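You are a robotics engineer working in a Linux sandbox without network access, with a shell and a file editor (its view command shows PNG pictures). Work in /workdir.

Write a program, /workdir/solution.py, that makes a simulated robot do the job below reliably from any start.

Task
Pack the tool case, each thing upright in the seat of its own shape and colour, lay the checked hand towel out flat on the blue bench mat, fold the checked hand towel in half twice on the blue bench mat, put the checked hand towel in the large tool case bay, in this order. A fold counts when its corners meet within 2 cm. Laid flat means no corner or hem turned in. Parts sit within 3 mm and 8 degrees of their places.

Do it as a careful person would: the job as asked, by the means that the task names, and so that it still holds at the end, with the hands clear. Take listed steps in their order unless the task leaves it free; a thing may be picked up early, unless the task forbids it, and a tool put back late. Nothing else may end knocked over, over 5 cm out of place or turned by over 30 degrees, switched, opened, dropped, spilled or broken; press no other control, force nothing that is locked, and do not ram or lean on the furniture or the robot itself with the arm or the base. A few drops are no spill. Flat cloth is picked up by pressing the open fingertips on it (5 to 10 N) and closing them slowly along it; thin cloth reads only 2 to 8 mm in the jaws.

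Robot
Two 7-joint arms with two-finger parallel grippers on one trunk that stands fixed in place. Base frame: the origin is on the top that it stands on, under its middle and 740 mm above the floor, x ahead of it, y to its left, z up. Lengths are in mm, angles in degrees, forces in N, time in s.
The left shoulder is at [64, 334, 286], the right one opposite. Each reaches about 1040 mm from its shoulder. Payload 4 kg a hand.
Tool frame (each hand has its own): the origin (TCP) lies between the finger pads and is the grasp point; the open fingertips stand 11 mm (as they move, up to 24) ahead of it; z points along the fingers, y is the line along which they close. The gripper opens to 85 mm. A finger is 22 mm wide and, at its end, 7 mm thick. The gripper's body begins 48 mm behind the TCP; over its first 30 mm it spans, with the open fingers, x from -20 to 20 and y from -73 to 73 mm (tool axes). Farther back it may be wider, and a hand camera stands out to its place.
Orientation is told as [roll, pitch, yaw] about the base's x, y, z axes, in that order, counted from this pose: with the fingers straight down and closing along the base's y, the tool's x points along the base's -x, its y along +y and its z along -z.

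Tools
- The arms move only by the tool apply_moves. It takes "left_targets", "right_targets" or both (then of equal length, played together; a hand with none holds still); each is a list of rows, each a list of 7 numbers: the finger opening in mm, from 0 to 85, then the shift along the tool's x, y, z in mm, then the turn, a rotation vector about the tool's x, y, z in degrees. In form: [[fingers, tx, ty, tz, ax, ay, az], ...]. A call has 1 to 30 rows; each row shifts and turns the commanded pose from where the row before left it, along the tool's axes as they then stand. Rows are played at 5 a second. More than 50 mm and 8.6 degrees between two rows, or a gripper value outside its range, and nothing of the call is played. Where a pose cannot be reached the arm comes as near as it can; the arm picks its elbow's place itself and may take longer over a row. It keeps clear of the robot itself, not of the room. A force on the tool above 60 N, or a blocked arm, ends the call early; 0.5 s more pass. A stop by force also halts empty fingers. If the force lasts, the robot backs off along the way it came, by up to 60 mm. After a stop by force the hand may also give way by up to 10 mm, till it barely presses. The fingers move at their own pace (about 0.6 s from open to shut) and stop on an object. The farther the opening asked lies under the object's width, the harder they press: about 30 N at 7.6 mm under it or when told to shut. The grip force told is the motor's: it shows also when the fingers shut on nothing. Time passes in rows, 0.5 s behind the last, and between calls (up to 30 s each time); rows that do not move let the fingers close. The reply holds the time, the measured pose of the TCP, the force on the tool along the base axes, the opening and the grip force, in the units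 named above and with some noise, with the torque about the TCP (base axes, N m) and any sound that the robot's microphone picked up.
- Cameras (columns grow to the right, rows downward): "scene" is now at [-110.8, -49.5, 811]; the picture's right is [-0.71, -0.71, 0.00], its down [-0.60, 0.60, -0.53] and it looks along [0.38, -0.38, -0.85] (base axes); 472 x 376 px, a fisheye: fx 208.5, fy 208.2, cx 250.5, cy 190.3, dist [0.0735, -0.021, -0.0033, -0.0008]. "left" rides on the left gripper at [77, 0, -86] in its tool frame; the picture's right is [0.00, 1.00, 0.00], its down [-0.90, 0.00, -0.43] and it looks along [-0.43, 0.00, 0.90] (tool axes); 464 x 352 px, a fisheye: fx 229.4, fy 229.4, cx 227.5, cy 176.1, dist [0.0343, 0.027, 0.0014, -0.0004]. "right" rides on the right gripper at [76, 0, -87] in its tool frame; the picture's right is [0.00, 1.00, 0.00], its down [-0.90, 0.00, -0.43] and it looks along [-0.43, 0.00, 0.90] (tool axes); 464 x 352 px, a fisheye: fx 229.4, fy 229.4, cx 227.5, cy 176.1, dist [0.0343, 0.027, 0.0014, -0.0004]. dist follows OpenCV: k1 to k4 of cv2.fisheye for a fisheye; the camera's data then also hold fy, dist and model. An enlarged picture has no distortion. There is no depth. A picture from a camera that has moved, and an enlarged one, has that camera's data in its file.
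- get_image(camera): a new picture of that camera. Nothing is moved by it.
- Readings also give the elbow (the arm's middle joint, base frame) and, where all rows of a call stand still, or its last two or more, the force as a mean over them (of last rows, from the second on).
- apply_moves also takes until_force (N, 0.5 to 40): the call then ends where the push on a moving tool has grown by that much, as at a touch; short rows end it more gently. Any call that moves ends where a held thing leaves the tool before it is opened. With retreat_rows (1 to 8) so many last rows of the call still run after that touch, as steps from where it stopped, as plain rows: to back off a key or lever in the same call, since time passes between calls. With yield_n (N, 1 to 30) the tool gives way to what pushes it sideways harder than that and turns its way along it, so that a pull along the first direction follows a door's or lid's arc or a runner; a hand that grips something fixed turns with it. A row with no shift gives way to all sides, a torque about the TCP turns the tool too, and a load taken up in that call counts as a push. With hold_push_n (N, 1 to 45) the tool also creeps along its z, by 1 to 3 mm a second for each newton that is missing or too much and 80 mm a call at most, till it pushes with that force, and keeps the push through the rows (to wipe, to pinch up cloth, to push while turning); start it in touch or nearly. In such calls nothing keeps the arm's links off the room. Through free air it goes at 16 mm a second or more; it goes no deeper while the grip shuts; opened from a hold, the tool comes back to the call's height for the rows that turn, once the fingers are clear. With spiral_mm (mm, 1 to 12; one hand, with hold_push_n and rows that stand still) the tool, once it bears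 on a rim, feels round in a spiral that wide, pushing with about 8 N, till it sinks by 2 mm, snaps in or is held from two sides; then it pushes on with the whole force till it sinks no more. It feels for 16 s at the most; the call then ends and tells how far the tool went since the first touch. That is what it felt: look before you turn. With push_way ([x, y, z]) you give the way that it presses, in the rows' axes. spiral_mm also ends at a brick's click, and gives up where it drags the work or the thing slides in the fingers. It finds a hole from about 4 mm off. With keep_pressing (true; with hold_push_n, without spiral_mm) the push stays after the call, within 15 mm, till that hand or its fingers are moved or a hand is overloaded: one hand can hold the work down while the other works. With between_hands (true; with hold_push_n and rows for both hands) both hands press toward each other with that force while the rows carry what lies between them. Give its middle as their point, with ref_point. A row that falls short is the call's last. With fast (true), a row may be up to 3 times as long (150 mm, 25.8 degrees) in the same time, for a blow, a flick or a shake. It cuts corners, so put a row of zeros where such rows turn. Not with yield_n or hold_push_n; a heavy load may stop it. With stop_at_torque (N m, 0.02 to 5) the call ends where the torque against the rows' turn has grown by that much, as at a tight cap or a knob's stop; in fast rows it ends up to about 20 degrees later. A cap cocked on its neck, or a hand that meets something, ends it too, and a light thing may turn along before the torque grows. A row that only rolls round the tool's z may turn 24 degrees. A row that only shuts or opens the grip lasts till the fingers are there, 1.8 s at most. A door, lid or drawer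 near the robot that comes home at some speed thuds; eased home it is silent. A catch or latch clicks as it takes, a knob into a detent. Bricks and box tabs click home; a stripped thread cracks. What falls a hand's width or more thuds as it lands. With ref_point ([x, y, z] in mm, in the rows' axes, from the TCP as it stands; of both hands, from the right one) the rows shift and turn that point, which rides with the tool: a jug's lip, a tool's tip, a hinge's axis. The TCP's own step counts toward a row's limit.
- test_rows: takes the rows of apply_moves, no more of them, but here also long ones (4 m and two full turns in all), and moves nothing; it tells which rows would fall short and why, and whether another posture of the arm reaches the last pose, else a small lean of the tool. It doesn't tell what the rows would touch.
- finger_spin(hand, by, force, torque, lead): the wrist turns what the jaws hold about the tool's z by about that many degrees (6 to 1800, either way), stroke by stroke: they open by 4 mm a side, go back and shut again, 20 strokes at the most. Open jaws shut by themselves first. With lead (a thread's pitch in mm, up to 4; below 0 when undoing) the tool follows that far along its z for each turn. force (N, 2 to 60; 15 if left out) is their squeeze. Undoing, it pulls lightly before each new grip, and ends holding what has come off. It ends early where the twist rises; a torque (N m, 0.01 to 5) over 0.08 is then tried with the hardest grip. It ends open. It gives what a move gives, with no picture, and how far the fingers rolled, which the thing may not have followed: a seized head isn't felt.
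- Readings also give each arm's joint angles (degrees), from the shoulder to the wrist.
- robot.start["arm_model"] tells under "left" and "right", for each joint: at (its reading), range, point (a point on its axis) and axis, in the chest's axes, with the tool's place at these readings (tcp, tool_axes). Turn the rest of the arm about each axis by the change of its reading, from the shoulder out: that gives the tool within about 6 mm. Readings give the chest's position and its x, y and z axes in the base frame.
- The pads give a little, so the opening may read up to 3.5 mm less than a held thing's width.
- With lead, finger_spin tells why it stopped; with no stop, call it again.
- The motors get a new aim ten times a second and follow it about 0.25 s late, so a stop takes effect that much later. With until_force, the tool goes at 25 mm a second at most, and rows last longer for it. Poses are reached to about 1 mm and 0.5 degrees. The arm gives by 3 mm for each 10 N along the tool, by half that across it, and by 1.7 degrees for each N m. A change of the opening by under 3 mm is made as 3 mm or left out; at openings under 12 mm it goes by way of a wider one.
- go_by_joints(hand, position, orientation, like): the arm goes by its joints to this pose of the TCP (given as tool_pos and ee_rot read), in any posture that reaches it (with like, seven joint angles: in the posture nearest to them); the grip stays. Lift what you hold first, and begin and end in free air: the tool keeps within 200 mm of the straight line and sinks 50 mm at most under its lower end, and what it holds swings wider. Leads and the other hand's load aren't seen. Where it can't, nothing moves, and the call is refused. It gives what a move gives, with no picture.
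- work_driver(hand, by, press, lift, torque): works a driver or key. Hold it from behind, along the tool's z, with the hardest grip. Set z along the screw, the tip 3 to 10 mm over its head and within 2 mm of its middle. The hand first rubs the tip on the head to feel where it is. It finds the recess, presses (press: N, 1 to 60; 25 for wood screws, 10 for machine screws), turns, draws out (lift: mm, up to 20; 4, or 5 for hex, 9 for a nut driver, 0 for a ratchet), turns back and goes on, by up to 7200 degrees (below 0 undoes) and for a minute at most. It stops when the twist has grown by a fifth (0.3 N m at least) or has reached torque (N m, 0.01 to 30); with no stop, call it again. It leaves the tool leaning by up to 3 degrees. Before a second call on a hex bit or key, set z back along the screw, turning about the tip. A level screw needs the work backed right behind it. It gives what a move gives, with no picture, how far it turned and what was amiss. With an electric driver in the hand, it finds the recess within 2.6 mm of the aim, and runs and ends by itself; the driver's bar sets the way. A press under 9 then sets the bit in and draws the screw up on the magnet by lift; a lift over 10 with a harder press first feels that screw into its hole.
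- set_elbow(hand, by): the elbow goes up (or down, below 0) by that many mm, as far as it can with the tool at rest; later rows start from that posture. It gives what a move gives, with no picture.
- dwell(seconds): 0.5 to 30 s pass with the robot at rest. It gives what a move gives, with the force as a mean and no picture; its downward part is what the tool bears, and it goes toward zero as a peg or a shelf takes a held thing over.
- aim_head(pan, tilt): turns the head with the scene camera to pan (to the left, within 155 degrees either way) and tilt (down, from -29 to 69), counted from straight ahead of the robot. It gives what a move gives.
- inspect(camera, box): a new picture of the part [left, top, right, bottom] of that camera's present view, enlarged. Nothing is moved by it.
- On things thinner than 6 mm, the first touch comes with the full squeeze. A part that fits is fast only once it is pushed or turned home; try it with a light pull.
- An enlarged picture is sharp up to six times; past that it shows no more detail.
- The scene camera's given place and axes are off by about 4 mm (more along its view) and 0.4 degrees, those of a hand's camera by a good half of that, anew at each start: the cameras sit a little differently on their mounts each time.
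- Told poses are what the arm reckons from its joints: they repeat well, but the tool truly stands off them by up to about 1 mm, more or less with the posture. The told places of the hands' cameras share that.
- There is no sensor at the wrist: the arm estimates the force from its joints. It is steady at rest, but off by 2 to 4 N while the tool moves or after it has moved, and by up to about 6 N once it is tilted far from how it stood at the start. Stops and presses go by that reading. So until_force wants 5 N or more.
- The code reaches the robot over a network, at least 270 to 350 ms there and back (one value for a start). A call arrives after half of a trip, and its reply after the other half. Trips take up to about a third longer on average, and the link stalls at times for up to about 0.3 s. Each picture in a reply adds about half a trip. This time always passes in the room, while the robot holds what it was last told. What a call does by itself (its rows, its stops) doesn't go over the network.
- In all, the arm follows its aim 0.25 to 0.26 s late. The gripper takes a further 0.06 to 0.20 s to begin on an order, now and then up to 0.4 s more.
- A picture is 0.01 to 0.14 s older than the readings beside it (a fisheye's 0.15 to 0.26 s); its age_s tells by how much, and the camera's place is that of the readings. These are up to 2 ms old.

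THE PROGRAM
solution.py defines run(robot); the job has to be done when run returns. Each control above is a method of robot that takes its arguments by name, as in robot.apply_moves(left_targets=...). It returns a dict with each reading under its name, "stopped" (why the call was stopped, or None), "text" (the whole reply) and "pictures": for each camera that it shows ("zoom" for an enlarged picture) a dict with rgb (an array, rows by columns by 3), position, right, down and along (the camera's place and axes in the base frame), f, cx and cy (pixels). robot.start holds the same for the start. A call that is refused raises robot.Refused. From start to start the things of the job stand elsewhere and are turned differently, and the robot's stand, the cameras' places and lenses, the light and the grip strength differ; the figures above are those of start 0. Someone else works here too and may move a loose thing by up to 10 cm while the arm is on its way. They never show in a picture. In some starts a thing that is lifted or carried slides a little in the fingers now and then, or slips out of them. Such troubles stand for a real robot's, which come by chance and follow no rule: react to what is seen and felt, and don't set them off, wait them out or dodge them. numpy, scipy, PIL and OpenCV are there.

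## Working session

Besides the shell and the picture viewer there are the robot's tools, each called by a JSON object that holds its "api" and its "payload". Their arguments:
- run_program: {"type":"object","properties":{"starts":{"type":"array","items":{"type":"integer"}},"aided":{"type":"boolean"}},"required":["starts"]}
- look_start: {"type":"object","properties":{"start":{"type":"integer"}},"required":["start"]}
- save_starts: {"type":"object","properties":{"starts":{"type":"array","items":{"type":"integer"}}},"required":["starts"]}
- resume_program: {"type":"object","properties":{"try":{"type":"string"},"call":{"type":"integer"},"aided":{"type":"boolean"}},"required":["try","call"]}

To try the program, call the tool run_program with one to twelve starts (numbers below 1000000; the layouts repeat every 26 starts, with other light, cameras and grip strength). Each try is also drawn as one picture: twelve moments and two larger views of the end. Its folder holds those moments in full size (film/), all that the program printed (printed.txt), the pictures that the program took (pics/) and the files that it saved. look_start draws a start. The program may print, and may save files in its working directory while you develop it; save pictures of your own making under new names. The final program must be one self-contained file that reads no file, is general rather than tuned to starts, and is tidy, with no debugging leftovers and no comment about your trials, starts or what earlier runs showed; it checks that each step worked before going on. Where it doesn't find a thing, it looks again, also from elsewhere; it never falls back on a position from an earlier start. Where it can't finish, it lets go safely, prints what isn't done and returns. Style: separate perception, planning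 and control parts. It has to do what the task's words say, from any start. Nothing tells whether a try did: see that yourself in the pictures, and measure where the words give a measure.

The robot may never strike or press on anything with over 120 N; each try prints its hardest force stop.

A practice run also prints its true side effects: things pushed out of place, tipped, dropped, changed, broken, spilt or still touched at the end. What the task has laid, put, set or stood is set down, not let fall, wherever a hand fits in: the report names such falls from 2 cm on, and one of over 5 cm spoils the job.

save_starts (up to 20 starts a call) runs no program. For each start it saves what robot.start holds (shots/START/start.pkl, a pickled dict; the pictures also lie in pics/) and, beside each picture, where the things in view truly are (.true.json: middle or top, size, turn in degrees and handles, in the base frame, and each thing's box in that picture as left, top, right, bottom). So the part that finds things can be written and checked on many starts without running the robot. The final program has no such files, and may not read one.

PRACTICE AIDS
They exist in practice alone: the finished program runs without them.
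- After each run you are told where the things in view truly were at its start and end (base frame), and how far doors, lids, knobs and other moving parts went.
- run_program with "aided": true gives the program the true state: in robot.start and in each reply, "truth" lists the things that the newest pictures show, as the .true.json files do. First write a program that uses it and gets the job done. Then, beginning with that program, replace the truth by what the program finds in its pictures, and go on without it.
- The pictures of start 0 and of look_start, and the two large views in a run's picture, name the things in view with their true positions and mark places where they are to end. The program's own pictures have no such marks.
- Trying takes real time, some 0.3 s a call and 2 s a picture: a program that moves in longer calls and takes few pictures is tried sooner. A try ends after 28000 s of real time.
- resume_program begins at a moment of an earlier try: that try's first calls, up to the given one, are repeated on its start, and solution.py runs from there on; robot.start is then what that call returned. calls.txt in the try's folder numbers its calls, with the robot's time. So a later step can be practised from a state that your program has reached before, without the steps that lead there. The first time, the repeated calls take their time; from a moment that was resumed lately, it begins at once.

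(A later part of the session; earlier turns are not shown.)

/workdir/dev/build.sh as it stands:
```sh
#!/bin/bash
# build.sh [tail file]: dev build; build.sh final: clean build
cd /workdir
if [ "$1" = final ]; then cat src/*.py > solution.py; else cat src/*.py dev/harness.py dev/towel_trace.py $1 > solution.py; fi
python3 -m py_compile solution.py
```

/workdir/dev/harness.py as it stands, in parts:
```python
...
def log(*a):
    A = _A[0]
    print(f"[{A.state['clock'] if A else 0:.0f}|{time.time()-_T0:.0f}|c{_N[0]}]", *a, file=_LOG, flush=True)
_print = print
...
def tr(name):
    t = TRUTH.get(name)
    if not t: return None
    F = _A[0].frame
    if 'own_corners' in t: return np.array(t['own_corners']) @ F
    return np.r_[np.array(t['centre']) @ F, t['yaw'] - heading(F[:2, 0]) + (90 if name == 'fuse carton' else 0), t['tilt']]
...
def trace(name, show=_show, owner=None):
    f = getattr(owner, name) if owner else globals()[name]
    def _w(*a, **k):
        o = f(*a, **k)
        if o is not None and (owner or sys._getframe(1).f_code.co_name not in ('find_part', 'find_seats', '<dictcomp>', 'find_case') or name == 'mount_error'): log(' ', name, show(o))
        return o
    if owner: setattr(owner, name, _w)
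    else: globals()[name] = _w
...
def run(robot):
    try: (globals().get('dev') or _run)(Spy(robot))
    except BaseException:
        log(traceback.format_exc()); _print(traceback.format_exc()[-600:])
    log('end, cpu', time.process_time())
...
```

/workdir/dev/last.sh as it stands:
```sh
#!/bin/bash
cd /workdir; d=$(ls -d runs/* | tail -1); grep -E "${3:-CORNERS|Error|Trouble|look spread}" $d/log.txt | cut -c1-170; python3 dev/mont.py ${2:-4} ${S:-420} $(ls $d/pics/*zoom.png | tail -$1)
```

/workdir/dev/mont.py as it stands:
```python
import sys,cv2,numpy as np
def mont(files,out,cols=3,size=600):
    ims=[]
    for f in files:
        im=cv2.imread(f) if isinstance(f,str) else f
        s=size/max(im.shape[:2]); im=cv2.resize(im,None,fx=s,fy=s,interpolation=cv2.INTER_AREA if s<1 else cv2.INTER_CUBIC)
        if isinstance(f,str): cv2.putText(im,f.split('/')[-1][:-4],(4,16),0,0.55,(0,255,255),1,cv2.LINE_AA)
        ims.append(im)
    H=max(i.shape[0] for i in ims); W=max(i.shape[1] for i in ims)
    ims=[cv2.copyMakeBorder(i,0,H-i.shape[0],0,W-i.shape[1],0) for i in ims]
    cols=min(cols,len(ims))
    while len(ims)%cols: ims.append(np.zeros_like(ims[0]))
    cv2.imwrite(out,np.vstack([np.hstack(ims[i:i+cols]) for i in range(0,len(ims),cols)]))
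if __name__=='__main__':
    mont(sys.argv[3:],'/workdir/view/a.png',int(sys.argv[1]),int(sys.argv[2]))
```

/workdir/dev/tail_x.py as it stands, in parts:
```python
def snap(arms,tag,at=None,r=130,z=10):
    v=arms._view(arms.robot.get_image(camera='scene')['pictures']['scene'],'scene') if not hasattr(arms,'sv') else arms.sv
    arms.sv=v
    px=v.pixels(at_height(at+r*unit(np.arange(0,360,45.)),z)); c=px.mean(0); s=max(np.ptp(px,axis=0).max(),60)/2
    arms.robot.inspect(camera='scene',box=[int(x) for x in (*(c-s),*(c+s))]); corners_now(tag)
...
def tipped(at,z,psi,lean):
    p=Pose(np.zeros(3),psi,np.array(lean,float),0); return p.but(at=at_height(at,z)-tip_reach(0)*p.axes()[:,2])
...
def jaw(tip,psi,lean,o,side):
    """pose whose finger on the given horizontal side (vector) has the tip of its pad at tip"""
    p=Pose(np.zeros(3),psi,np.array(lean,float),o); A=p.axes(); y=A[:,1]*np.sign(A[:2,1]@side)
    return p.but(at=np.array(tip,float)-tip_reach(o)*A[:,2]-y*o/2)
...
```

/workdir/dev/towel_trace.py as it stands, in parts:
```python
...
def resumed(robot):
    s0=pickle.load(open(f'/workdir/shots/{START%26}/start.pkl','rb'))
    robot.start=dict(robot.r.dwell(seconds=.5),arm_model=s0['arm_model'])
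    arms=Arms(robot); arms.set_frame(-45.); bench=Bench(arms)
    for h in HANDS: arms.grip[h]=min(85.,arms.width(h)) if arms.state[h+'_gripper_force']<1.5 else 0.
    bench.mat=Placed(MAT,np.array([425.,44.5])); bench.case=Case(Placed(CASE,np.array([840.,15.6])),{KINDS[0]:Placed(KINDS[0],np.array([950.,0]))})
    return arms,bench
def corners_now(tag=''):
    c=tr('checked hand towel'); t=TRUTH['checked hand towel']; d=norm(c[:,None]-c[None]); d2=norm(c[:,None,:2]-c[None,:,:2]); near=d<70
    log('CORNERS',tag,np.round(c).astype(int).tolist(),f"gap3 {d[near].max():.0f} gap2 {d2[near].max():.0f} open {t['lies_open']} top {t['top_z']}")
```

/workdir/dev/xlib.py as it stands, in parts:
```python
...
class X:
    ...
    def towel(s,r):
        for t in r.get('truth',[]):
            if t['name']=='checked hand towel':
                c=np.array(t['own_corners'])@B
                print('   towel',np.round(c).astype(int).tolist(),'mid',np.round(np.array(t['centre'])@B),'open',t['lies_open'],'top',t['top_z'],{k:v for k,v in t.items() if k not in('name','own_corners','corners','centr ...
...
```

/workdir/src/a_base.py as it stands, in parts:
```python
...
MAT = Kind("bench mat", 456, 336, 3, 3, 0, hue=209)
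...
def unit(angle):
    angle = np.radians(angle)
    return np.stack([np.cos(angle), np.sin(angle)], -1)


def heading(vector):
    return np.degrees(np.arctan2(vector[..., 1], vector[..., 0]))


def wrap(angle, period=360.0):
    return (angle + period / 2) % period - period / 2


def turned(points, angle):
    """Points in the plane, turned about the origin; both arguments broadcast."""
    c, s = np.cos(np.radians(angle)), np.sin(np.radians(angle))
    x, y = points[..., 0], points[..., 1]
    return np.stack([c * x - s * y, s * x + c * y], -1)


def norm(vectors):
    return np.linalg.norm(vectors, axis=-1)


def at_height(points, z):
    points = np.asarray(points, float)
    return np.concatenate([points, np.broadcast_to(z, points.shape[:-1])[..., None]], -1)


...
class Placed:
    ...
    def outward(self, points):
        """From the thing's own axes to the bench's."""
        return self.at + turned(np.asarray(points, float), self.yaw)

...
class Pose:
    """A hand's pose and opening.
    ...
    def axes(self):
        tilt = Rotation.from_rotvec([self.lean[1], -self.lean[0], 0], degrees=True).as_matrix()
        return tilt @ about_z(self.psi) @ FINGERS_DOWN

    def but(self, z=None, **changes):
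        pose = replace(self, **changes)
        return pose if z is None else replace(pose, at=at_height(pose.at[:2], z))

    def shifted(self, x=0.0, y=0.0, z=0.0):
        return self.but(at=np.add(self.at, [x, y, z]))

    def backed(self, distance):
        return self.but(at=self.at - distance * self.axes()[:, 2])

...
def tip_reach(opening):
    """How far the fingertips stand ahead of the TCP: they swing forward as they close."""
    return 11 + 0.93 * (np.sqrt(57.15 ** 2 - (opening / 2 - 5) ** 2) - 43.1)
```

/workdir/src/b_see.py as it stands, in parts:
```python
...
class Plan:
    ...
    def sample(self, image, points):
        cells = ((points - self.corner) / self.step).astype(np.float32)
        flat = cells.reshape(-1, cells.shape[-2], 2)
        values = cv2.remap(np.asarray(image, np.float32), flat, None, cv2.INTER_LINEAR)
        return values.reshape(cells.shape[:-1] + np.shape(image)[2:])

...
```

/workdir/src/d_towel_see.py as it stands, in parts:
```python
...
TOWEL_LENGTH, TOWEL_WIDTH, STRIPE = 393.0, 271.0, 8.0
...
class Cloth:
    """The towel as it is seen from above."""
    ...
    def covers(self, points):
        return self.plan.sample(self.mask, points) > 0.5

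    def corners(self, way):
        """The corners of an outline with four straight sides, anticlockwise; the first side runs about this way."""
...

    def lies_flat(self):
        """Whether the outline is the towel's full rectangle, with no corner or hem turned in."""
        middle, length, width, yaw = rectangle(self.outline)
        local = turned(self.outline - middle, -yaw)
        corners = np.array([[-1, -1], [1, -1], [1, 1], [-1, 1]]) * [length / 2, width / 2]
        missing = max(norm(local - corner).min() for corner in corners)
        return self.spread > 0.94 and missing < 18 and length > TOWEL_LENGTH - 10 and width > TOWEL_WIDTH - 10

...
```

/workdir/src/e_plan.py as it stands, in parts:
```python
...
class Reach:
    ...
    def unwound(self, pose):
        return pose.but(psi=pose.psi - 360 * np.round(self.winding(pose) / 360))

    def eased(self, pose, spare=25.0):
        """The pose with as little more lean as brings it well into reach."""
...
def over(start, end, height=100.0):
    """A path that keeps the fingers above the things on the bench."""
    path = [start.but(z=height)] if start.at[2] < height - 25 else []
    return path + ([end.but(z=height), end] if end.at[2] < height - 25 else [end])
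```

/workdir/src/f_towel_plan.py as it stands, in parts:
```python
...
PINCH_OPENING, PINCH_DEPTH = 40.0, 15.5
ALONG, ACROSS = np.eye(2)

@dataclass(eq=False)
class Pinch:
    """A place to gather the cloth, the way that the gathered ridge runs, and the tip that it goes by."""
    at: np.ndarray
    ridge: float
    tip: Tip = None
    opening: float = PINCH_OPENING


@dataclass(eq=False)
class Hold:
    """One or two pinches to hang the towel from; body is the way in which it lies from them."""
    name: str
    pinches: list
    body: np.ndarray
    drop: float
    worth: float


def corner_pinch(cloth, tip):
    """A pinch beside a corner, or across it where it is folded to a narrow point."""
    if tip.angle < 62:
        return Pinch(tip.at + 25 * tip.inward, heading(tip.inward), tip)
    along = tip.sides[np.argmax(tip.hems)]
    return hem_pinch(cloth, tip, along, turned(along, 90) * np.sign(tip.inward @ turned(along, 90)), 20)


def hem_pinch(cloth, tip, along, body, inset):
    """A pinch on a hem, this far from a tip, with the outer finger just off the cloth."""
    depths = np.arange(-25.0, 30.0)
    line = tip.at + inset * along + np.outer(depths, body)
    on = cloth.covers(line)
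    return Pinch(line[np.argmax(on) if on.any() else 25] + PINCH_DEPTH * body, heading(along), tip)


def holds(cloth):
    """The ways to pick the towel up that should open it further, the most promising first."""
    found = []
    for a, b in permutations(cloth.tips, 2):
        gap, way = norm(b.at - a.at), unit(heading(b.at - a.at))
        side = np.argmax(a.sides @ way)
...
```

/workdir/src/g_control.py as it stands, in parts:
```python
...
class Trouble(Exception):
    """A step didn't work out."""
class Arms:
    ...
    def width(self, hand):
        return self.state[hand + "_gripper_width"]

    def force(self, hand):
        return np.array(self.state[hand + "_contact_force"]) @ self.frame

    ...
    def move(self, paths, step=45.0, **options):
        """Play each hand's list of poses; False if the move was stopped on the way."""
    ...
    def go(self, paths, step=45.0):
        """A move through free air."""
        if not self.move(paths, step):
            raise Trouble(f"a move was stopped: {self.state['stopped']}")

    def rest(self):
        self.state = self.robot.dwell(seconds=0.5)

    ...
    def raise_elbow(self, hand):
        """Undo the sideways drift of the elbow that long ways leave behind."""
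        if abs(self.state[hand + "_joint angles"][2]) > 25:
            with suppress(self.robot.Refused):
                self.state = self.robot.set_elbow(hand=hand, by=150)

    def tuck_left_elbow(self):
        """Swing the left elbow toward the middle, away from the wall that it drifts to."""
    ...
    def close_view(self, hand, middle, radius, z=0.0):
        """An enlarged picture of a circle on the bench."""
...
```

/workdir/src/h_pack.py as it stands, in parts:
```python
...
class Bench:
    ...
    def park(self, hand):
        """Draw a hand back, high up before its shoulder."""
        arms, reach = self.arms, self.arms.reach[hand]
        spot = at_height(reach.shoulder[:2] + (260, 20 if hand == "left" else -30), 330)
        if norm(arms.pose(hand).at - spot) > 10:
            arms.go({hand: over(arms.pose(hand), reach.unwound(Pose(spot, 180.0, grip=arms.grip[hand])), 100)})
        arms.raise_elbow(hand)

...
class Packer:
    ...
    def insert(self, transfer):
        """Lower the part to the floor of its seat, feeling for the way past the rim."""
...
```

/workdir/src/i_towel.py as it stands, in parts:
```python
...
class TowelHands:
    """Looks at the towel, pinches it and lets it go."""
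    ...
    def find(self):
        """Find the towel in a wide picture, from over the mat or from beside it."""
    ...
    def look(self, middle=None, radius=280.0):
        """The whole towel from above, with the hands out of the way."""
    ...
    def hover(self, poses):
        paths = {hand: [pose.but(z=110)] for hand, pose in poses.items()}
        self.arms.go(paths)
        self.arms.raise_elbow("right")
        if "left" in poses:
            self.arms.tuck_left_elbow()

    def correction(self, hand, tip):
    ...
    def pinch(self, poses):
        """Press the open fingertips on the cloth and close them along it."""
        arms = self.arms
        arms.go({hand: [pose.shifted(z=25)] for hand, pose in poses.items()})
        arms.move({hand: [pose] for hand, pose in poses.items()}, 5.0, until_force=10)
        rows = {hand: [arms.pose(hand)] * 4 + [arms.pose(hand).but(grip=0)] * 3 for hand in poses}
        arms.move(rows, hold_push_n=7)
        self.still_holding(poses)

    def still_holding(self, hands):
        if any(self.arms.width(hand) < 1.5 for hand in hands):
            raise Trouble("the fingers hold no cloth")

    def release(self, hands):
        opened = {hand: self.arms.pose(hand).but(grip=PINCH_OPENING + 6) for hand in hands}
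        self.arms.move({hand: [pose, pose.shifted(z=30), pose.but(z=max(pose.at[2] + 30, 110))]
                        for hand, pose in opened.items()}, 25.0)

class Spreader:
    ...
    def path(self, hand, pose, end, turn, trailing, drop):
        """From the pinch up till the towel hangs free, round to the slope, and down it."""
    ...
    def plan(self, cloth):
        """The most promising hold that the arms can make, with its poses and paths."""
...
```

View /workdir/view/a.png

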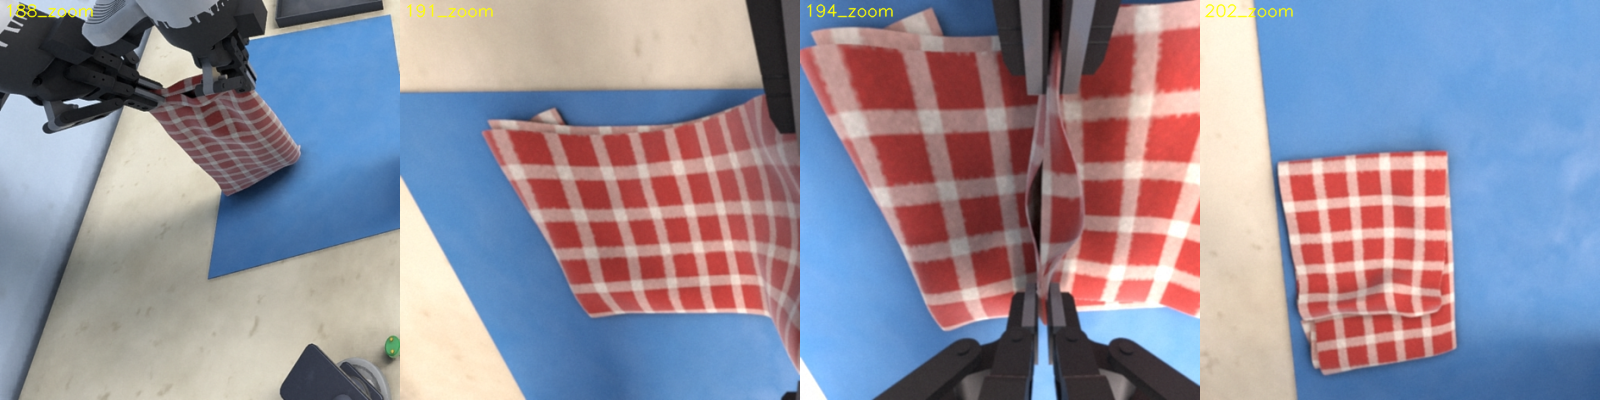

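```bash
cd /workdir; python3 - <<'EOF'
import sys; sys.path.insert(0,'dev')
s=open('src/d_towel_see.py').read()
s=s.replace('''    def lies_flat(self):''','''    def depth_to_edge(self, near, inward):
        """How far inward of a point the outline is met; None where it isn't to be seen."""
        depths = np.arange(-50.0, 50.0, 0.5)
        lines = near + np.outer(depths, inward) + np.arange(-8, 9, 2)[:, None, None] * turned(inward, 90)
        on, seen = self.covers(lines), self.plan.sample(self.plan.seen, lines) > 0.5
        found = [depths[first] for first, row in zip(on.argmax(1), seen) if first > 8 and row[first - 8]]
        return np.median(found) if len(found) >= 5 else None

    def corner_near(self, near, along, body):
        """The corner from which the cloth lies these two ways, or None."""
        for distance in (40, 18):
            for inward, other in ((body, along), (along, body)):
                depth = self.depth_to_edge(near + distance * other, inward)
                if depth is None:
                    return None
                near = near + depth * inward
        return near

    def lies_flat(self):''')
open('src/d_towel_see.py','w').write(s)
s=open('src/f_towel_plan.py').read()
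s+='''

@dataclass(eq=False)
class Scoop:
    """A hold on an edge: one finger pins the cloth, and the other sweeps the edge up against it.

    The hold lies inset along the edge from a corner. side is the fingers' lean along the edge.
    """
    corner: np.ndarray
    along: np.ndarray
    body: np.ndarray
    inset: float
    opening: float
    psi: float
    side: float = 0.0

    @property
    def edge(self):
        return self.corner + self.inset * self.along

    @property
    def intake(self):
        """How much cloth the fingers gather."""
        return self.opening - 13

    def tips_at(self, point, z, lean=0.0, grip=0.0):
        pose = Pose(np.zeros(3), self.psi, lean * self.body + self.side * unit(self.psi), grip)
        dip = grip / 2 * unit(lean)[1] + 11 * abs(unit(self.side)[1])
        return pose.but(at=at_height(point, z + dip) - tip_reach(grip) * pose.axes()[:, 2])

    def pose(self):
        return self.tips_at(self.edge + (self.opening / 2 - 5) * self.body, MAT.height + 2, 4.0, self.opening)

    def held(self, distance, height):
        """The shut fingers, this far inward of the edge's place and this high over the mat."""
        return self.tips_at(self.edge + distance * self.body, MAT.height + height)

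    def moved(self, source, target, turn):
        return replace(self, corner=target + turned(self.corner - source, turn), along=turned(self.along, turn),
                       body=turned(self.body, turn), psi=self.psi + turn)


def middle_of(scoops):
    return np.mean([scoop.corner for scoop in scoops.values()], 0)


def laid_at(scoops, middle, body):
    """Both hands' holds, with the edge's middle at a place and the cloth lying this way from it."""
    turn = wrap(heading(body) - heading(scoops["right"].body))
    return {hand: scoop.moved(middle_of(scoops), middle, turn) for hand, scoop in scoops.items()}


@dataclass(eq=False)
class Fold:
    """An edge is lifted till the towel hangs; its lower half is laid down, and the edge back onto that."""
    scoops: dict
    length: float
    middle: np.ndarray
    body: np.ndarray

    def rise(self, start, end):
        hang = self.length - start.intake
        return [start.held(start.intake, 20), start.held(start.intake + 0.3 * hang, 0.7 * hang),
                end.held(20, hang + 45), end.held(-25, hang + 40)]

    def lower_half(self, end):
        return [end.held(self.length / 2 + 15, self.length / 2 - end.intake)]

    def upper_half(self, end):
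        return [end.held((self.length / 2 + end.intake) / 2, (self.length / 2 - end.intake) / 2 + 10),
                end.held(end.intake, 10)]


def first_fold(cloth, mat):
    """Along the towel's length, by the corners of its far hem."""
    _, _, right, left = cloth.corners(ALONG)
    way = unit(heading(right - left))
    scoops = {hand: Scoop(corner, along, turned(way, -90), 12.0, PINCH_OPENING, heading(way) + 180)
              for hand, corner, along in (("left", left, way), ("right", right, -way))}
    return Fold(scoops, TOWEL_WIDTH, mat.outward([0, 125]), -ACROSS)


def second_fold(cloth, mat):
    """Across the strip, by its near end; the left hand leans in, to leave the right one room."""
    right, far, _, left = cloth.corners(ALONG)
    body = unit(heading(far - right))
    way, psi = turned(body, 90), heading(body) + 270
    scoops = {"left": Scoop(left, -way, body, 22.0, 58.0, psi, 28.0), "right": Scoop(right, way, body, 14.0, 58.0, psi)}
    return Fold(scoops, TOWEL_LENGTH, mat.outward([-110, 70]), ALONG)
'''
open('src/f_towel_plan.py','w').write(s)
open('src/j_fold.py','w').write('''

class Folder:
    """Folds the towel in half on the mat."""

    def __init__(self, hands):
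        self.hands, self.bench, self.arms = hands, hands.bench, hands.arms

    def in_reach(self, hand, poses):
        reach = self.arms.reach[hand]
        return [reach.eased(reach.unwound(pose), 12.0) for pose in poses]

    def follow(self, paths, step):
        self.arms.go({hand: self.in_reach(hand, path) for hand, path in paths.items()}, step)
        self.hands.still_holding(paths)

    def sighted(self, hand, scoop, radius=65.0):
        """The hold, by its corner as the hand's camera sees it from close by."""
        middle = scoop.corner + 15 * (scoop.along + scoop.body)
        cloth = Cloth.find(self.arms.close_view(hand, middle, radius), middle, 2 * radius + 60, self.bench.mat, 6.0)
        corner = cloth.corner_near(scoop.corner, scoop.along, scoop.body) if cloth else None
        if corner is None or norm(corner - scoop.corner) > radius - 40:
            raise Trouble("a corner is not where it should be")
        return replace(scoop, corner=corner)

    def scoop(self, scoops):
        """Press the open fingers down, and sweep the edge up against the inner one."""
        arms = self.arms
        poses = {hand: arms.reach[hand].unwound(scoop.pose()) for hand, scoop in scoops.items()}
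        arms.go({hand: [pose.shifted(z=20)] for hand, pose in poses.items()})
        for hand, pose in poses.items():
            arms.move({hand: [pose.shifted(z=-4)]}, 5.0, until_force=8)
        arms.move({hand: [arms.pose(hand)] * 4 for hand in poses}, hold_push_n=10, keep_pressing=True)
        rows = {}
        for hand, scoop in scoops.items():
            pose, wide = arms.pose(hand), scoop.opening
            rows[hand] = [pose.shifted(*(scoop.body * (wide - grip) / 2), tip_reach(grip) - tip_reach(wide)).but(grip=grip)
                          for grip in np.linspace(wide, 12, int(wide / 4) - 2)[1:]]
            rows[hand] += [rows[hand][-1].but(grip=0)] * 3
        arms.move(rows, hold_push_n=10)
        self.hands.still_holding(scoops)

    def unscoop(self, scoops):
        """Open with the inner finger at rest, so that the outer one strokes the edge out flat."""
        arms, rows = self.arms, {}
        for hand, scoop in scoops.items():
            pose = arms.pose(hand)
            rows[hand] = [pose] * 4 + [pose.shifted(*(scoop.body * (4 - grip) / 2)).but(grip=grip)
                                       for grip in (*np.linspace(14, scoop.opening, 6), scoop.opening)]
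        arms.move(rows, hold_push_n=4)
        arms.go({hand: [arms.pose(hand).shifted(z=30), arms.pose(hand).backed(100)] for hand in scoops}, 25.0)

    def run(self, fold):
        """Make a fold; tells where its middle then lies."""
        self.hands.hover({hand: self.arms.reach[hand].unwound(scoop.pose()) for hand, scoop in fold.scoops.items()})
        scoops = {hand: self.sighted(hand, scoop) for hand, scoop in fold.scoops.items()}
        self.scoop(scoops)
        ends = laid_at(scoops, fold.middle, fold.body)
        self.follow({hand: fold.rise(scoops[hand], end) for hand, end in ends.items()}, 25.0)
        self.follow({hand: fold.lower_half(end) for hand, end in ends.items()}, 20.0)
        free = {hand: self.sighted(hand, end, 90.0) for hand, end in ends.items()}
        ends = laid_on(ends, free)
        self.follow({hand: fold.upper_half(end) for hand, end in ends.items()}, 15.0)
        self.unscoop(ends)
        return middle_of(ends) + fold.length / 4 * fold.body
''')
s=open('src/f_towel_plan.py').read()
s=s.replace('''@dataclass(eq=False)
class Fold:''','''def laid_on(scoops, free):
    """Both hands' holds, with their corners as near to the free ones as their spacing lets them be."""
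    now, wanted = (pair["right"].corner - pair["left"].corner for pair in (scoops, free))
    return laid_at(scoops, middle_of(free), turned(scoops["right"].body, wrap(heading(wanted) - heading(now))))


@dataclass(eq=False)
class Fold:''')
open('src/f_towel_plan.py','w').write(s)
s=open('src/i_towel.py').read()
s=s.replace('''        paths = {hand: [pose.but(z=110)] for hand, pose in poses.items()}
        self.arms.go(paths)
        self.arms.raise_elbow("right")
        if "left" in poses:
            self.arms.tuck_left_elbow()
''','''        """The right hand goes first, since it stands over the towel."""
        arms = self.arms
        arms.go({"right": [poses["right"].backed(90)]})
        arms.raise_elbow("right")
        if "left" in poses:
            arms.tuck_left_elbow()
            arms.go({"left": [poses["left"].backed(90)]})
            arms.tuck_left_elbow()
''')
open('src/i_towel.py','w').write(s)
s=open('dev/towel_trace.py').read()
s+='''def _near(p):
    c=tr('checked hand towel'); return ' '.join(str(x[:2]-p) for x in c if norm(x[:2]-p)<40 and x[2]<25)
trace('sighted',lambda s:f"{s.corner} true-seen {_near(s.corner) if TRUTH else ''}",Folder)
'''
open('dev/towel_trace.py','w').write(s)
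EOF
cat > dev/x1.py <<'EOF'
def dev(robot):
    arms,bench=resumed(robot); H=TowelHands(bench); F=Folder(H)
    c=H.look(np.array([425.,60]),210); corners_now('flat')
    c=H.look(F.run(first_fold(c,bench.mat)),210); corners_now('fold1')
    c=H.look(F.run(second_fold(c,bench.mat)),140); corners_now('fold2')
EOF
dev/build.sh dev/x1.py
```

```text
(no output)
```

{"api": "resume_program", "payload": {"try": "021_start2", "call": 88, "aided": true}}

```text
start 2: the program ran to its end; ended at 186 s after 22 calls; force stops 0; side effects: kit towel is still touched; picture: runs/069_start2/film.png
truly, at the start (base frame, mm): solder reel middle [227.0, -470.0, 15.0], turned -146.0 degrees; signal finder middle [272.0, -550.0, 17.0], turned 72.0 degrees; flux tin middle [182.0, -400.0, 11.0], turned -103.0 degrees; aerial splitter middle [335.0, -629.0, 14.0], turned -76.0 degrees; fuse carton middle [445.0, -650.0, 12.0], turned -127.0 degrees; tape roll middle [431.0, -732.0, 10.0], turned -99.0 degrees; meter battery middle [526.0, -777.0, 9.0], turned -133.0 degrees; power adaptor middle [566.0, -833.0, 23.0], turned -47.0 degrees; checked hand towel middle [669.0, -272.0, 19.0], its own corners [[649.0, -323.0, 1.0], [561.0, -227.0, 2.0], [594.0, -211.0, 1.0], [771.0, -286.0, 1.0]], 21% lying open; blue bench mat top [332.0, -269.0, 3.0], turned -45.0 degrees; large tool case bay top [552.0, -530.0, 5.0], turned -45.0 degrees
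truly, at the end (base frame, mm): solder reel middle [227.0, -470.0, 15.0], turned -146.0 degrees; signal finder middle [272.0, -550.0, 17.0], turned 72.0 degrees; flux tin middle [182.0, -400.0, 11.0], turned -103.0 degrees; tape roll middle [431.0, -732.0, 10.0], turned -99.0 degrees; power adaptor middle [566.0, -833.0, 23.0], turned -47.0 degrees; checked hand towel middle [341.0, -260.0, 9.0], its own corners [[539.0, -317.0, 50.0], [393.0, -483.0, 16.0], [111.0, -215.0, 4.0], [302.0, -34.0, 4.0]], 90% lying open; blue bench mat top [332.0, -269.0, 3.0], turned -45.0 degrees; large tool case bay top [552.0, -530.0, 5.0], turned -45.0 degrees; lamp starter middle [-7.0, -78.0, 17.0], turned -45.0 degrees; tool case middle [605.0, -583.0, 18.0], turned -45.0 degrees; phone charger middle [-35.0, -191.0, 24.0], turned -30.0 degrees; fan capacitor middle [-131.0, -117.0, 25.0], turned -45.0 degrees; blue t-shirt middle [-140.0, 128.0, 22.0], its own corners (two of the hem, then the upper outer ends) [[-159.0, 76.0, 3.0], [-141.0, 135.0, 2.0], [-73.0, 108.0, 1.0], [-252.0, 179.0, 2.0]], the middle of its top edge [-133.0, 185.0, 2.0], 22% lying open
 for hand, end in ends.items()}, 25.0)
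    ~~~~~~~~~~~^^^^^^^^^^^^^^^^^^^^^^^^^^^^^^^^^^^^^^^^^^^^^^^^^^^^^^^^^^^^^^^^^^^^^^^^^^
  File "solution.py", line 1733, in follow
    self.arms.go({hand: self.in_reach(hand, path) for hand, path in paths.items()}, step)
    ~~~~~~~~~~~~^^^^^^^^^^^^^^^^^^^^^^^^^^^^^^^^^^^^^^^^^^^^^^^^^^^^^^^^^^^^^^^^^^^^^^^^^
  File "solution.py", line 1180, in go
    raise Trouble(f"a move was stopped: {self.state['stopped']}")
<run_path>.Trouble: a move was stopped: stopped in row 3 (left hand): the held thing left the tool; the commanded pose is now the measured one
```

```bash
cd /workdir; S=330 dev/last.sh 11 6 "CORNERS|Error|Trouble|look spread|sighted  *\["; grep " sighted " $(ls -d runs/* | tail -1)/log.txt | cut -c1-150
```

```text
[155|164|c6]   look spread 0.98 flat True rect [420.6  61.  394.3 277.4   1.8]
[155|164|c6] CORNERS flat [[612, 202, 4], [614, -67, 15], [233, -63, 5], [217, 180, 4]] gap3 0 gap2 0 open 0.97 top 20.0
[168|174|c13]   sighted [216.1 180.4] true-seen [ 1.  -0.1]
[169|176|c15]   sighted [613.1 202.3] true-seen [-1.4 -0.8]
    raise Trouble(f"a move was stopped: {self.state['stopped']}")
<run_path>.Trouble: a move was stopped: stopped in row 3 (left hand): the held thing left the tool; the commanded pose is now the measured one
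[168|174|c13]   sighted [216.1 180.4] true-seen [ 1.  -0.1]
[169|176|c15]   sighted [613.1 202.3] true-seen [-1.4 -0.8]
```

View /workdir/view/a.png

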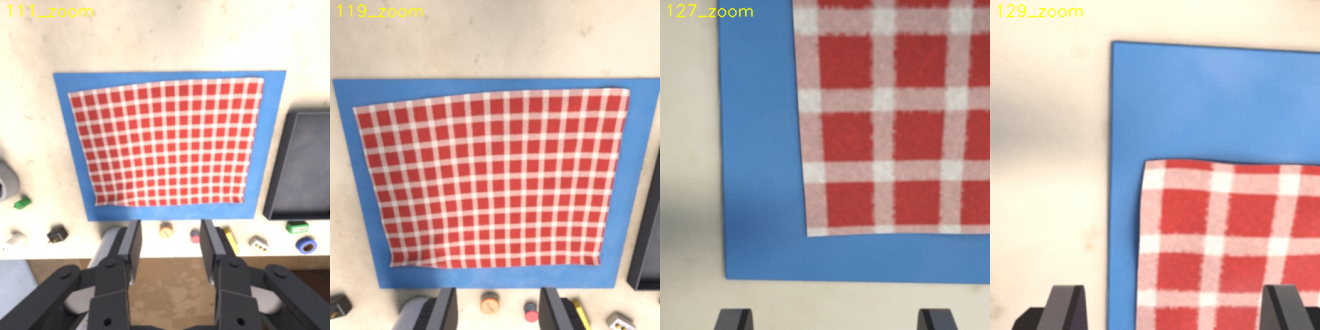

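```bash
cd /workdir; grep -E "scoop<|follow" runs/069_start2/log.txt | sed -E 's/ +/ /g; s/ j\[[^]]*\]//g' | cut -c1-260; grep -E "scoop<|PINCH" runs/034_start2/log.txt | head -5 | sed -E 's/ +/ /g; s/ j\[[^]]*\]//g' | cut -c1-260
```

```text
[171|177|c16] scoop<<module> l [228.6 166.5 48.3 182.9 0.3 -3.9 40. ] e[-0.2 -1.2 -0.2 -0.4] w39.5 gf0.1 F[-0.7 -2.1 -0.3] el207 r [601.6 189.4 49.1 183.1 0. -3.7 40. ] e[-0.3 1.1 0.6 -0.2] w42.0 gf0.0 F[ 0. -0.7 0. ] el42 
[173|180|c17] scoop<<module> l [229.6 168.2 26.8 183.6 0.3 -4.2 40. ] e[0.8 0.5 2.3 0.3] w39.5 gf0.5 F[-1.1 -1.2 5. ] el208 
[176|183|c18] scoop<<module> r [601.9 189.1 27. 183.7 0.5 -3.9 40. ] e[0. 0.9 2.5 0.4] w39.5 gf0.3 F[-1.3 -1.9 5.2] el52 
[177|186|c19] scoop<<module> l [229.7 169. 26.6 183.6 0.3 -4. 40. ] e[ 0.1 0.9 -0.3 0. ] w40.8 gf1.7 F[-2.2 0.4 9.8] el208 r [602. 191.4 25.6 183.8 0.4 -3.4 40. ] e[ 0.1 2.3 -1.4 0.1] w40.8 gf2.0 F[-2.6 0.8 8.5] el52 
[185|207|c20] scoop<<module> l [233. 154.9 28.2 183.6 0.7 -4.4 0. ] e[ 2.5 -0.1 -0.3 -0. ] w4.0 gf3.9 F[ 1.3 1.1 11. ] el202 r [603.4 176.2 28.2 183.4 0.6 -3.9 0. ] e[ 0.7 -1.2 0.7 -0.4] w3.5 gf7.5 F[-1.8 1.5 9.3] el45 
[186|212|c21] follow<<module> l [227.9 136.7 75. 183.3 -0.4 0.3 0. ] e[ -10.3 -58.3 -235.9 3.3] w0.0 gf18.3 F[-0.3 -0.8 -1. ] el169 r [602.8 156.3 74.1 183.4 0. -0.3 0. ] e[ -9. -37.7 -236.8 3.4] w3.2 gf6.6 F[-0.6 1.1 -1.7] el0 stopped in row 3 (left hand): th
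 self.follow({hand: fold.rise(scoops[hand], end) for hand, end in ends.items()}, 25.0)
 File "solution.py", line 1733, in follow
[170|15|c16] scoop<efold l [240.4 165.7 52. 183.4 0.1 0.2 40. ] e[ 0.6 -0.2 -0.2 0.1] w39.5 gf0.1 F[-0.5 -0.2 0.2] el159 r [591.7 186.5 51.4 183.4 0.1 -0.2 40. ] e[ 0.1 0.5 -0.8 0.1] w42.0 gf0.1 F[ 0. -0.4 1.8] el28 
[172|16|c17] scoop<efold l [239.6 166.1 27.4 182.9 0. -0.3 40. ] e[-0.1 0.2 0.2 -0.4] w39.5 gf0.1 F[-0.8 -0.4 -0.2] el161 r [591.3 185.1 28. 183.4 -0.3 -0. 40. ] e[-0.3 -0.9 0.8 0.1] w42.0 gf0.1 F[ 0.1 -0.4 -0.4] el36 
[174|21|c18] scoop<efold l [241.3 164.5 28.7 182.9 0.3 -0.4 0. ] e[ 1.7 -1.6 1.3 -0. ] w2.5 gf23.0 F[-0.7 -2. 8.7] el160 r [591.9 185.9 28.4 183.2 -0.1 -0. 0. ] e[ 0.6 0.8 0.4 -0.2] w2.5 gf22.9 F[-0.9 -4.2 7.2] el37 
[174|21|c18] PINCHED [2.5, 2.5]
[193|62|c30] unscoop<efold l [252.2 188.1 33. 183.3 -0.4 -0. 40. ] e[ 0.1 0. -0.5 -0.1] w39.5 gf0.0 F[ 0.4 -1.3 0.2] el176 r [606.2 193. 33.8 183.2 0.1 0. 40. ] e[ 0.8 0.4 -0.7 -0.1] w40.5 gf0.0 F[-0.5 -1.2 -1.8] el42 
```

```bash
cd /workdir; python3 - <<'EOF'
s=open('src/j_fold.py').read()
s=s.replace('''        poses = {hand: arms.reach[hand].unwound(scoop.pose()) for hand, scoop in scoops.items()}
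        arms.go(''','''        poses = {hand: arms.reach[hand].unwound(scoop.pose()) for hand, scoop in scoops.items()}
        if scoops["right"].opening <= PINCH_OPENING:
            return self.hands.pinch(poses)
        arms.go(''')
s=s.replace('''        arms.move(rows, hold_push_n=10)
        self.hands.still_holding(scoops)
''','''        arms.move(rows, hold_push_n=10)
        self.hands.squeeze(scoops)
''')
open('src/j_fold.py','w').write(s)
s=open('src/i_towel.py').read()
s=s.replace('''        arms.move(rows, hold_push_n=7)
        self.still_holding(poses)
''','''        arms.move(rows, hold_push_n=7)
        self.squeeze(poses)

    def squeeze(self, hands):
        """Wait till the shut fingers press with their full force."""
        for _ in range(4):
            if min(self.arms.state[hand + "_gripper_force"] for hand in hands) > 15:
                break
            self.arms.rest()
        self.still_holding(hands)
''')
open('src/i_towel.py','w').write(s)
s=open('src/f_towel_plan.py').read()
s=s.replace('''MAT.height + 2, 4.0, self.opening)''','''MAT.height + 2,
                            4.0 * (self.opening > PINCH_OPENING), self.opening)''')
open('src/f_towel_plan.py','w').write(s)
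s=open('dev/towel_trace.py').read()
s+='''_sq=TowelHands.squeeze
def _squeeze(s,hands):
    a=[(s.arms.width(h),s.arms.state[h+'_gripper_force']) for h in hands]
    try: _sq(s,hands)
    finally: log('PINCHED',a,[(s.arms.width(h),s.arms.state[h+'_gripper_force']) for h in hands])
TowelHands.squeeze=_squeeze
'''
open('dev/towel_trace.py','w').write(s)
s=open('dev/harness.py').read()
s=s.replace("_print(traceback.format_exc()[-600:])","_print(traceback.format_exc()[-130:])")
open('dev/harness.py','w').write(s)
EOF
dev/build.sh dev/x1.py
```

```text
(no output)
```

{"api": "resume_program", "payload": {"try": "021_start2", "call": 88, "aided": true}}

```text
start 2: the program ran to its end; ended at 267 s after 62 calls; force stops 0; side effects: none; picture: runs/070_start2/film.png
truly, at the start (base frame, mm): solder reel middle [227.0, -470.0, 15.0], turned -146.0 degrees; signal finder middle [272.0, -550.0, 17.0], turned 72.0 degrees; flux tin middle [182.0, -400.0, 11.0], turned -103.0 degrees; aerial splitter middle [335.0, -629.0, 14.0], turned -76.0 degrees; fuse carton middle [445.0, -650.0, 12.0], turned -127.0 degrees; tape roll middle [431.0, -732.0, 10.0], turned -99.0 degrees; meter battery middle [526.0, -777.0, 9.0], turned -133.0 degrees; power adaptor middle [566.0, -833.0, 23.0], turned -47.0 degrees; checked hand towel middle [669.0, -272.0, 19.0], its own corners [[649.0, -323.0, 1.0], [561.0, -227.0, 2.0], [594.0, -211.0, 1.0], [771.0, -286.0, 1.0]], 21% lying open; blue bench mat top [332.0, -269.0, 3.0], turned -45.0 degrees; large tool case bay top [552.0, -530.0, 5.0], turned -45.0 degrees
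truly, at the end (base frame, mm): solder reel middle [227.0, -470.0, 15.0], turned -146.0 degrees; signal finder middle [272.0, -550.0, 17.0], turned 72.0 degrees; flux tin middle [182.0, -400.0, 11.0], turned -103.0 degrees; aerial splitter middle [335.0, -629.0, 14.0], turned -76.0 degrees; fuse carton middle [445.0, -650.0, 12.0], turned -127.0 degrees; tape roll middle [431.0, -732.0, 10.0], turned -99.0 degrees; checked hand towel middle [375.0, -201.0, 8.0], its own corners [[393.0, -97.0, 7.0], [374.0, -88.0, 8.0], [390.0, -107.0, 7.0], [373.0, -109.0, 16.0]], 26% lying open; blue bench mat top [332.0, -269.0, 3.0], turned -45.0 degrees; large tool case bay top [552.0, -530.0, 5.0], turned -45.0 degrees
```

```bash
cd /workdir; S=330 dev/last.sh 11 6 "CORNERS|Error|Trouble|look spread|PINCHED|sighted \["
```

```text
[155|6|c6]   look spread 0.98 flat True rect [420.7  61.  394.2 277.3   1.8]
[155|6|c6] CORNERS flat [[612, 202, 4], [614, -67, 15], [233, -63, 5], [217, 180, 4]] gap3 0 gap2 0 open 0.97 top 20.0
[167|16|c13]   sighted [216.4 180.4] true-seen [ 0.7 -0.1]
[169|17|c15]   sighted [613.  202.3] true-seen [-1.4 -0.7]
[176|27|c18] PINCHED [(2.5, 22.9), (2.5, 22.8)] [(2.5, 22.9), (2.5, 22.8)]
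[184|49|c22]   sighted [224.4 180. ] true-seen [ 4.7 -8.9]
[186|54|c24]   sighted [616.6 165. ] true-seen [ 3.5 -0.2]
[203|80|c32]   look spread 0.51 flat False rect [421.5 106.9 403.6 140.1  -2.6]
[203|80|c32] CORNERS fold1 [[614, 165, 5], [619, 164, 4], [227, 182, 10], [233, 162, 6]] gap3 21 gap2 21 open 0.51 top 22.0
[212|87|c36]   sighted [227.4 179.6] true-seen [-0.4  2.1] [  5.2 -17.7]
[214|89|c38]   sighted [219.4  48.4] true-seen 
[235|150|c47] PINCHED [(3.5, 8.4), (7.5, 12.3)] [(3.5, 8.9), (7.5, 10.9)]
[246|198|c51]   sighted [326.9 201.2] true-seen [17.5  3.1] [-0.2 -7.5]
[248|205|c53]   sighted [317.1  66.8] true-seen 
[266|249|c61]   look spread 0.25 flat False rect [407.7 119.1 198.4 143.5 -15.5]
[266|249|c61] CORNERS fold2 [[346, 209, 7], [327, 202, 8], [351, 200, 7], [341, 187, 16]] gap3 25 gap2 25 open 0.26 top 31.0
```

View /workdir/view/a.png

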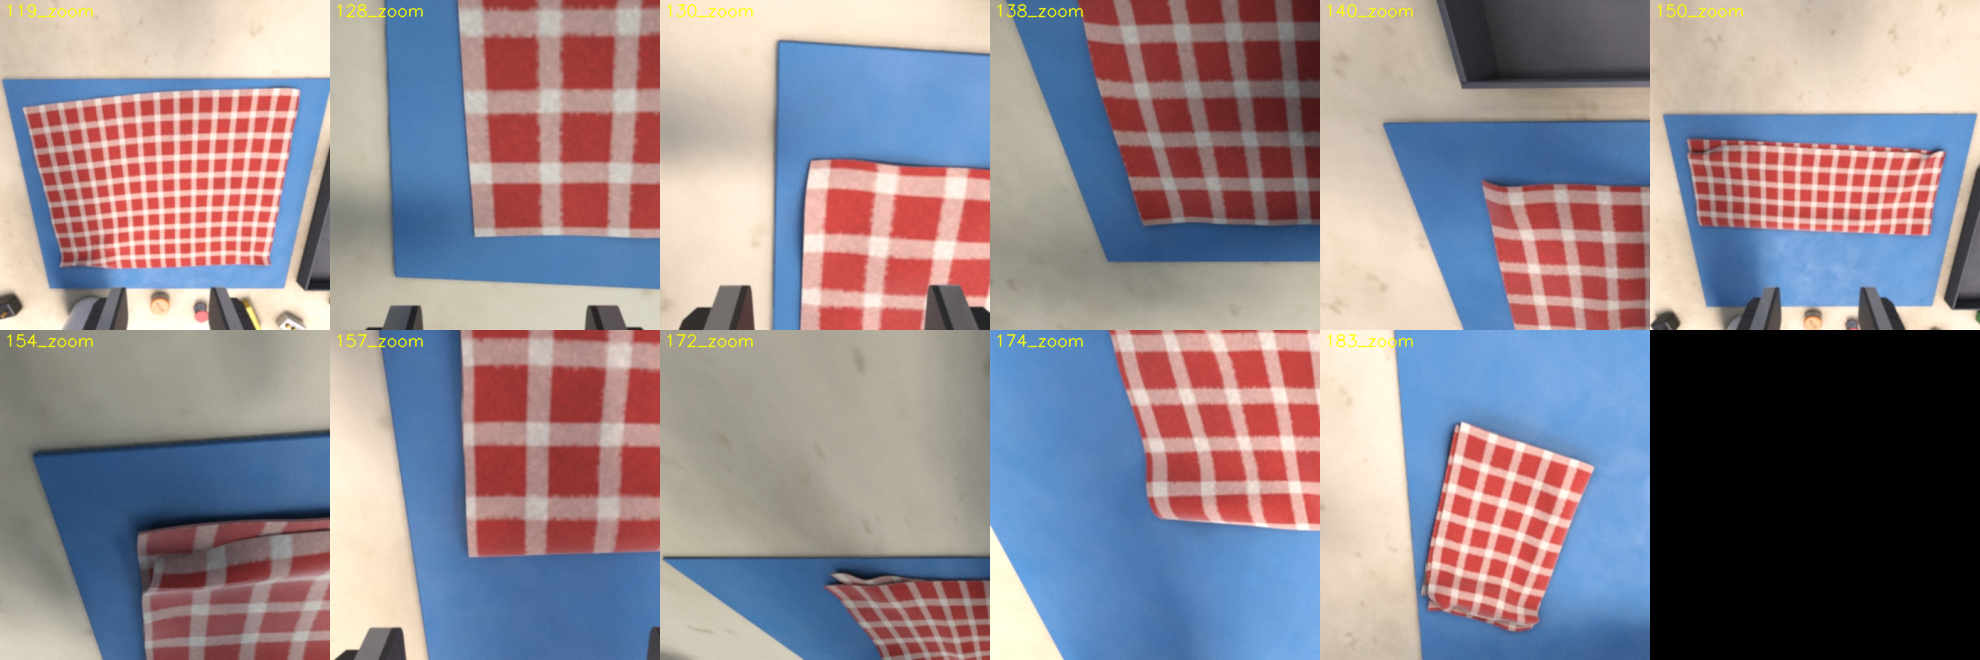

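```bash
cd /workdir; cat > dev/x1.py <<'EOF'
def arch_clamp(H,corner,t,w,a=72,alean=38,blean=33,close=48,depth=20,views=True):
    """corner: hem-side corner of the end that faces +t; w points toward the hems"""
    arms=H.arms; R=arms.reach; o=85.
    A=Scoop(corner,-t,-w,a,o,heading(t)+180,-alean)
    PA=lambda g,z=0: R['left'].unwound(A.tips_at(A.edge+(o-5-g/2)*A.body,MAT.height+2+z,3.,g))
    z0=3+7*np.sin(np.radians(blean))
    mouth=corner-(o-5-close/2)*w
    J=lambda s,z,g=50: R['right'].unwound(jaw(at_height(mouth-s*t,z0+z),heading(w)+180,-blean*t,g,t))
    arms.go({'right':over(arms.pose('right'),J(-10,70))}); arms.raise_elbow('right')
    arms.tuck_left_elbow(); arms.go({'left':[PA(o,130)]}); arms.tuck_left_elbow(); arms.go({'left':[PA(o,20)]})
    arms.move({'left':[PA(o,-4)]},5.,until_force=8)
    p=arms.pose('left'); down=[float(x) for x in np.array([0,0,-1.])@p.axes()]
    arms.move({'left':[p]*4+[p.but(at=p.at+PA(g).at-PA(o).at,grip=g) for g in np.linspace(o,close,10)[1:]]},hold_push_n=9,push_way=down)
    if views: arms.close_view('right',mouth-20*t,80,10); snap(arms,'arch',mouth,130,30)
    arms.go({'right':[J(-9,22),J(-5,3)]},15.); arms.go({'right':[J(depth,3)]},5.)
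    if views: arms.close_view('right',mouth-10*t,70,10)
    p=arms.pose('left'); arms.go({'left':[p.shifted(z=3),p.shifted(-15,0,50),p.shifted(-60,0,110)]},15.)
    if views: arms.close_view('right',mouth-10*t,70,10); corners_now('in')
    arms.go({'right':[J(depth,3,g) for g in (42,34,26,18,12)]+[J(depth,3,5).but(grip=0)]*3}); H.squeeze(['right'])
    if views: arms.close_view('right',mouth-10*t,70,10); corners_now('shut')
    H.bench.park('left')
    return mouth-depth*t
def dev(robot):
    arms,bench=resumed(robot); H=TowelHands(bench); F=Folder(H); h='right'
    c=H.look(np.array([425.,107]),210); q=c.corners(ALONG); t=unit(heading(q[1]-q[0])); w=turned(t,90)
    arms.go({h:[arms.reach[h].unwound(Pose(at_height(q[2],120),270))]})
    corner=F.sighted(h,Scoop(q[2],-t,-w,0,0,0)).corner
    tip=arch_clamp(H,corner,t,w,blean=28)
    arms.go({h:[tipped(tip-40*t,130,arms.pose(h).psi,-20*t),tipped(tip-130*t,420,arms.pose(h).psi,0*t)]},25.); snap(arms,'up',tip-130*t,200,220); log('PINCHED',arms.width(h))
EOF
cat dev/xfold.py dev/x1.py > dev/tail_x.py; dev/build.sh dev/tail_x.py; sed -n '118,124p' runs/070_start2/calls.txt | cut -c1-100
```

```text
118 198.5 s test_rows
119 201.9 s apply_moves
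120 203.2 s dwell
121 203.5 s inspect
122 206.1 s apply_moves
123 210.7 s apply_moves
124 212.1 s dwell
```

{"api": "resume_program", "payload": {"try": "070_start2", "call": 120, "aided": true}}

```text
start 2: the program ran to its end; ended at 238 s after 24 calls; force stops 0; side effects: kit towel is still touched; picture: runs/071_start2/film.png
truly, at the start (base frame, mm): solder reel middle [227.0, -470.0, 15.0], turned -146.0 degrees; signal finder middle [272.0, -550.0, 17.0], turned 72.0 degrees; flux tin middle [182.0, -400.0, 11.0], turned -103.0 degrees; aerial splitter middle [335.0, -629.0, 14.0], turned -76.0 degrees; fuse carton middle [445.0, -650.0, 12.0], turned -127.0 degrees; tape roll middle [431.0, -732.0, 10.0], turned -99.0 degrees; meter battery middle [526.0, -777.0, 9.0], turned -133.0 degrees; power adaptor middle [566.0, -833.0, 23.0], turned -47.0 degrees; checked hand towel middle [669.0, -272.0, 19.0], its own corners [[649.0, -323.0, 1.0], [561.0, -227.0, 2.0], [594.0, -211.0, 1.0], [771.0, -286.0, 1.0]], 21% lying open; blue bench mat top [332.0, -269.0, 3.0], turned -45.0 degrees; large tool case bay top [552.0, -530.0, 5.0], turned -45.0 degrees
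truly, at the end (base frame, mm): solder reel middle [227.0, -470.0, 15.0], turned -146.0 degrees; signal finder middle [272.0, -550.0, 17.0], turned 72.0 degrees; flux tin middle [182.0, -400.0, 11.0], turned -103.0 degrees; checked hand towel middle [372.0, -221.0, 6.0], its own corners [[543.0, -313.0, 5.0], [549.0, -320.0, 4.0], [292.0, -32.0, 10.0], [283.0, -49.0, 6.0]], 51% lying open; blue bench mat top [332.0, -269.0, 3.0], turned -45.0 degrees; large tool case bay top [552.0, -530.0, 5.0], turned -45.0 degrees; tool case middle [605.0, -583.0, 18.0], turned -45.0 degrees
ouble: a move was stopped: stopped in row 5 (left hand): the held thing left the tool; the commanded pose is now the measured one
```

```bash
cd /workdir; S=400 dev/last.sh 6 3 "CORNERS|Error|Trouble|PINCHED|sighted \["; grep -E "arch_clamp<" $(ls -d runs/* | tail -1)/log.txt | grep -v view | sed -E 's/ +/ /g; s/ j\[[^]]*\]//g; s/arch_clamp<<module>//' | cut -c1-170
```

```text
[214|86|c9]   sighted [619.9 165.1] true-seen [-5.4 -0.3] [-0.5 -1. ]
[229|109|c18] CORNERS arch [[611, 163, 5], [614, 161, 4], [229, 184, 10], [235, 165, 6]] gap3 20 gap2 19 open 0.5 top 22.0
    raise Trouble(f"a move was stopped: {self.state['stopped']}")
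<run_path>.Trouble: a move was stopped: stopped in row 5 (left hand): the held thing left the tool; the commanded pose is now the measured one
[216|87|c10]  r [614.5 108.9 104.9 267.5 -28.1 1.5 50. ] e[-0.4 -0.4 -1.4 0.2] w50.0 gf0.1 F[-1.6 -0.3 -0.1] el-71 
[220|89|c11]  l [538.3 131.9 152.4 177.2 37.8 -4.9 85. ] e[-1.1 -0.1 -0.3 -0.1] w85.2 gf0.1 F[-1.8 -2.2 -1.5] el199 
[222|90|c12]  l [539.7 131.6 43. 177.1 37.9 -5. 85. ] e[ 0.3 -0.4 0.3 -0.1] w85.2 gf0.0 F[-2.1 -2.2 -1.6] el191 
[224|92|c13]  l [539.7 133.1 20.2 177.4 38.1 -4.1 85. ] e[0.3 1.2 1.5 0.2] w85.2 gf0.0 F[-1.9 -0.9 2. ] el181 
[227|100|c14]  l [536.7 121.5 27.2 177.4 38.5 -3.3 48. ] e[4. 6. 0.1 0. ] w47.5 gf4.0 F[-0.8 4.6 7.7] el163 
[232|113|c19]  r [610.1 109.2 39.1 267. -27.8 1.3 50. ] e[ 0.3 -0.3 -0.2 -0.3] w50.0 gf0.1 F[-0.5 -0.5 0.1] el-57 
[234|118|c20]  r [585.1 110.5 39.8 267.5 -28.2 1.1 50. ] e[ 0.2 -0.2 0.5 0.2] w50.0 gf0.1 F[-1.6 -0.7 0.3] el-56 
[238|127|c23]  l [520.6 116.4 59.8 177. 37.6 -4.4 48. ] e[ 43.9 -5. -77.4 -0.4] w48.8 gf0.1 F[-1.6 -2.1 -2.1] el170 stopped in row 5 (left hand): the held thing left the 
```

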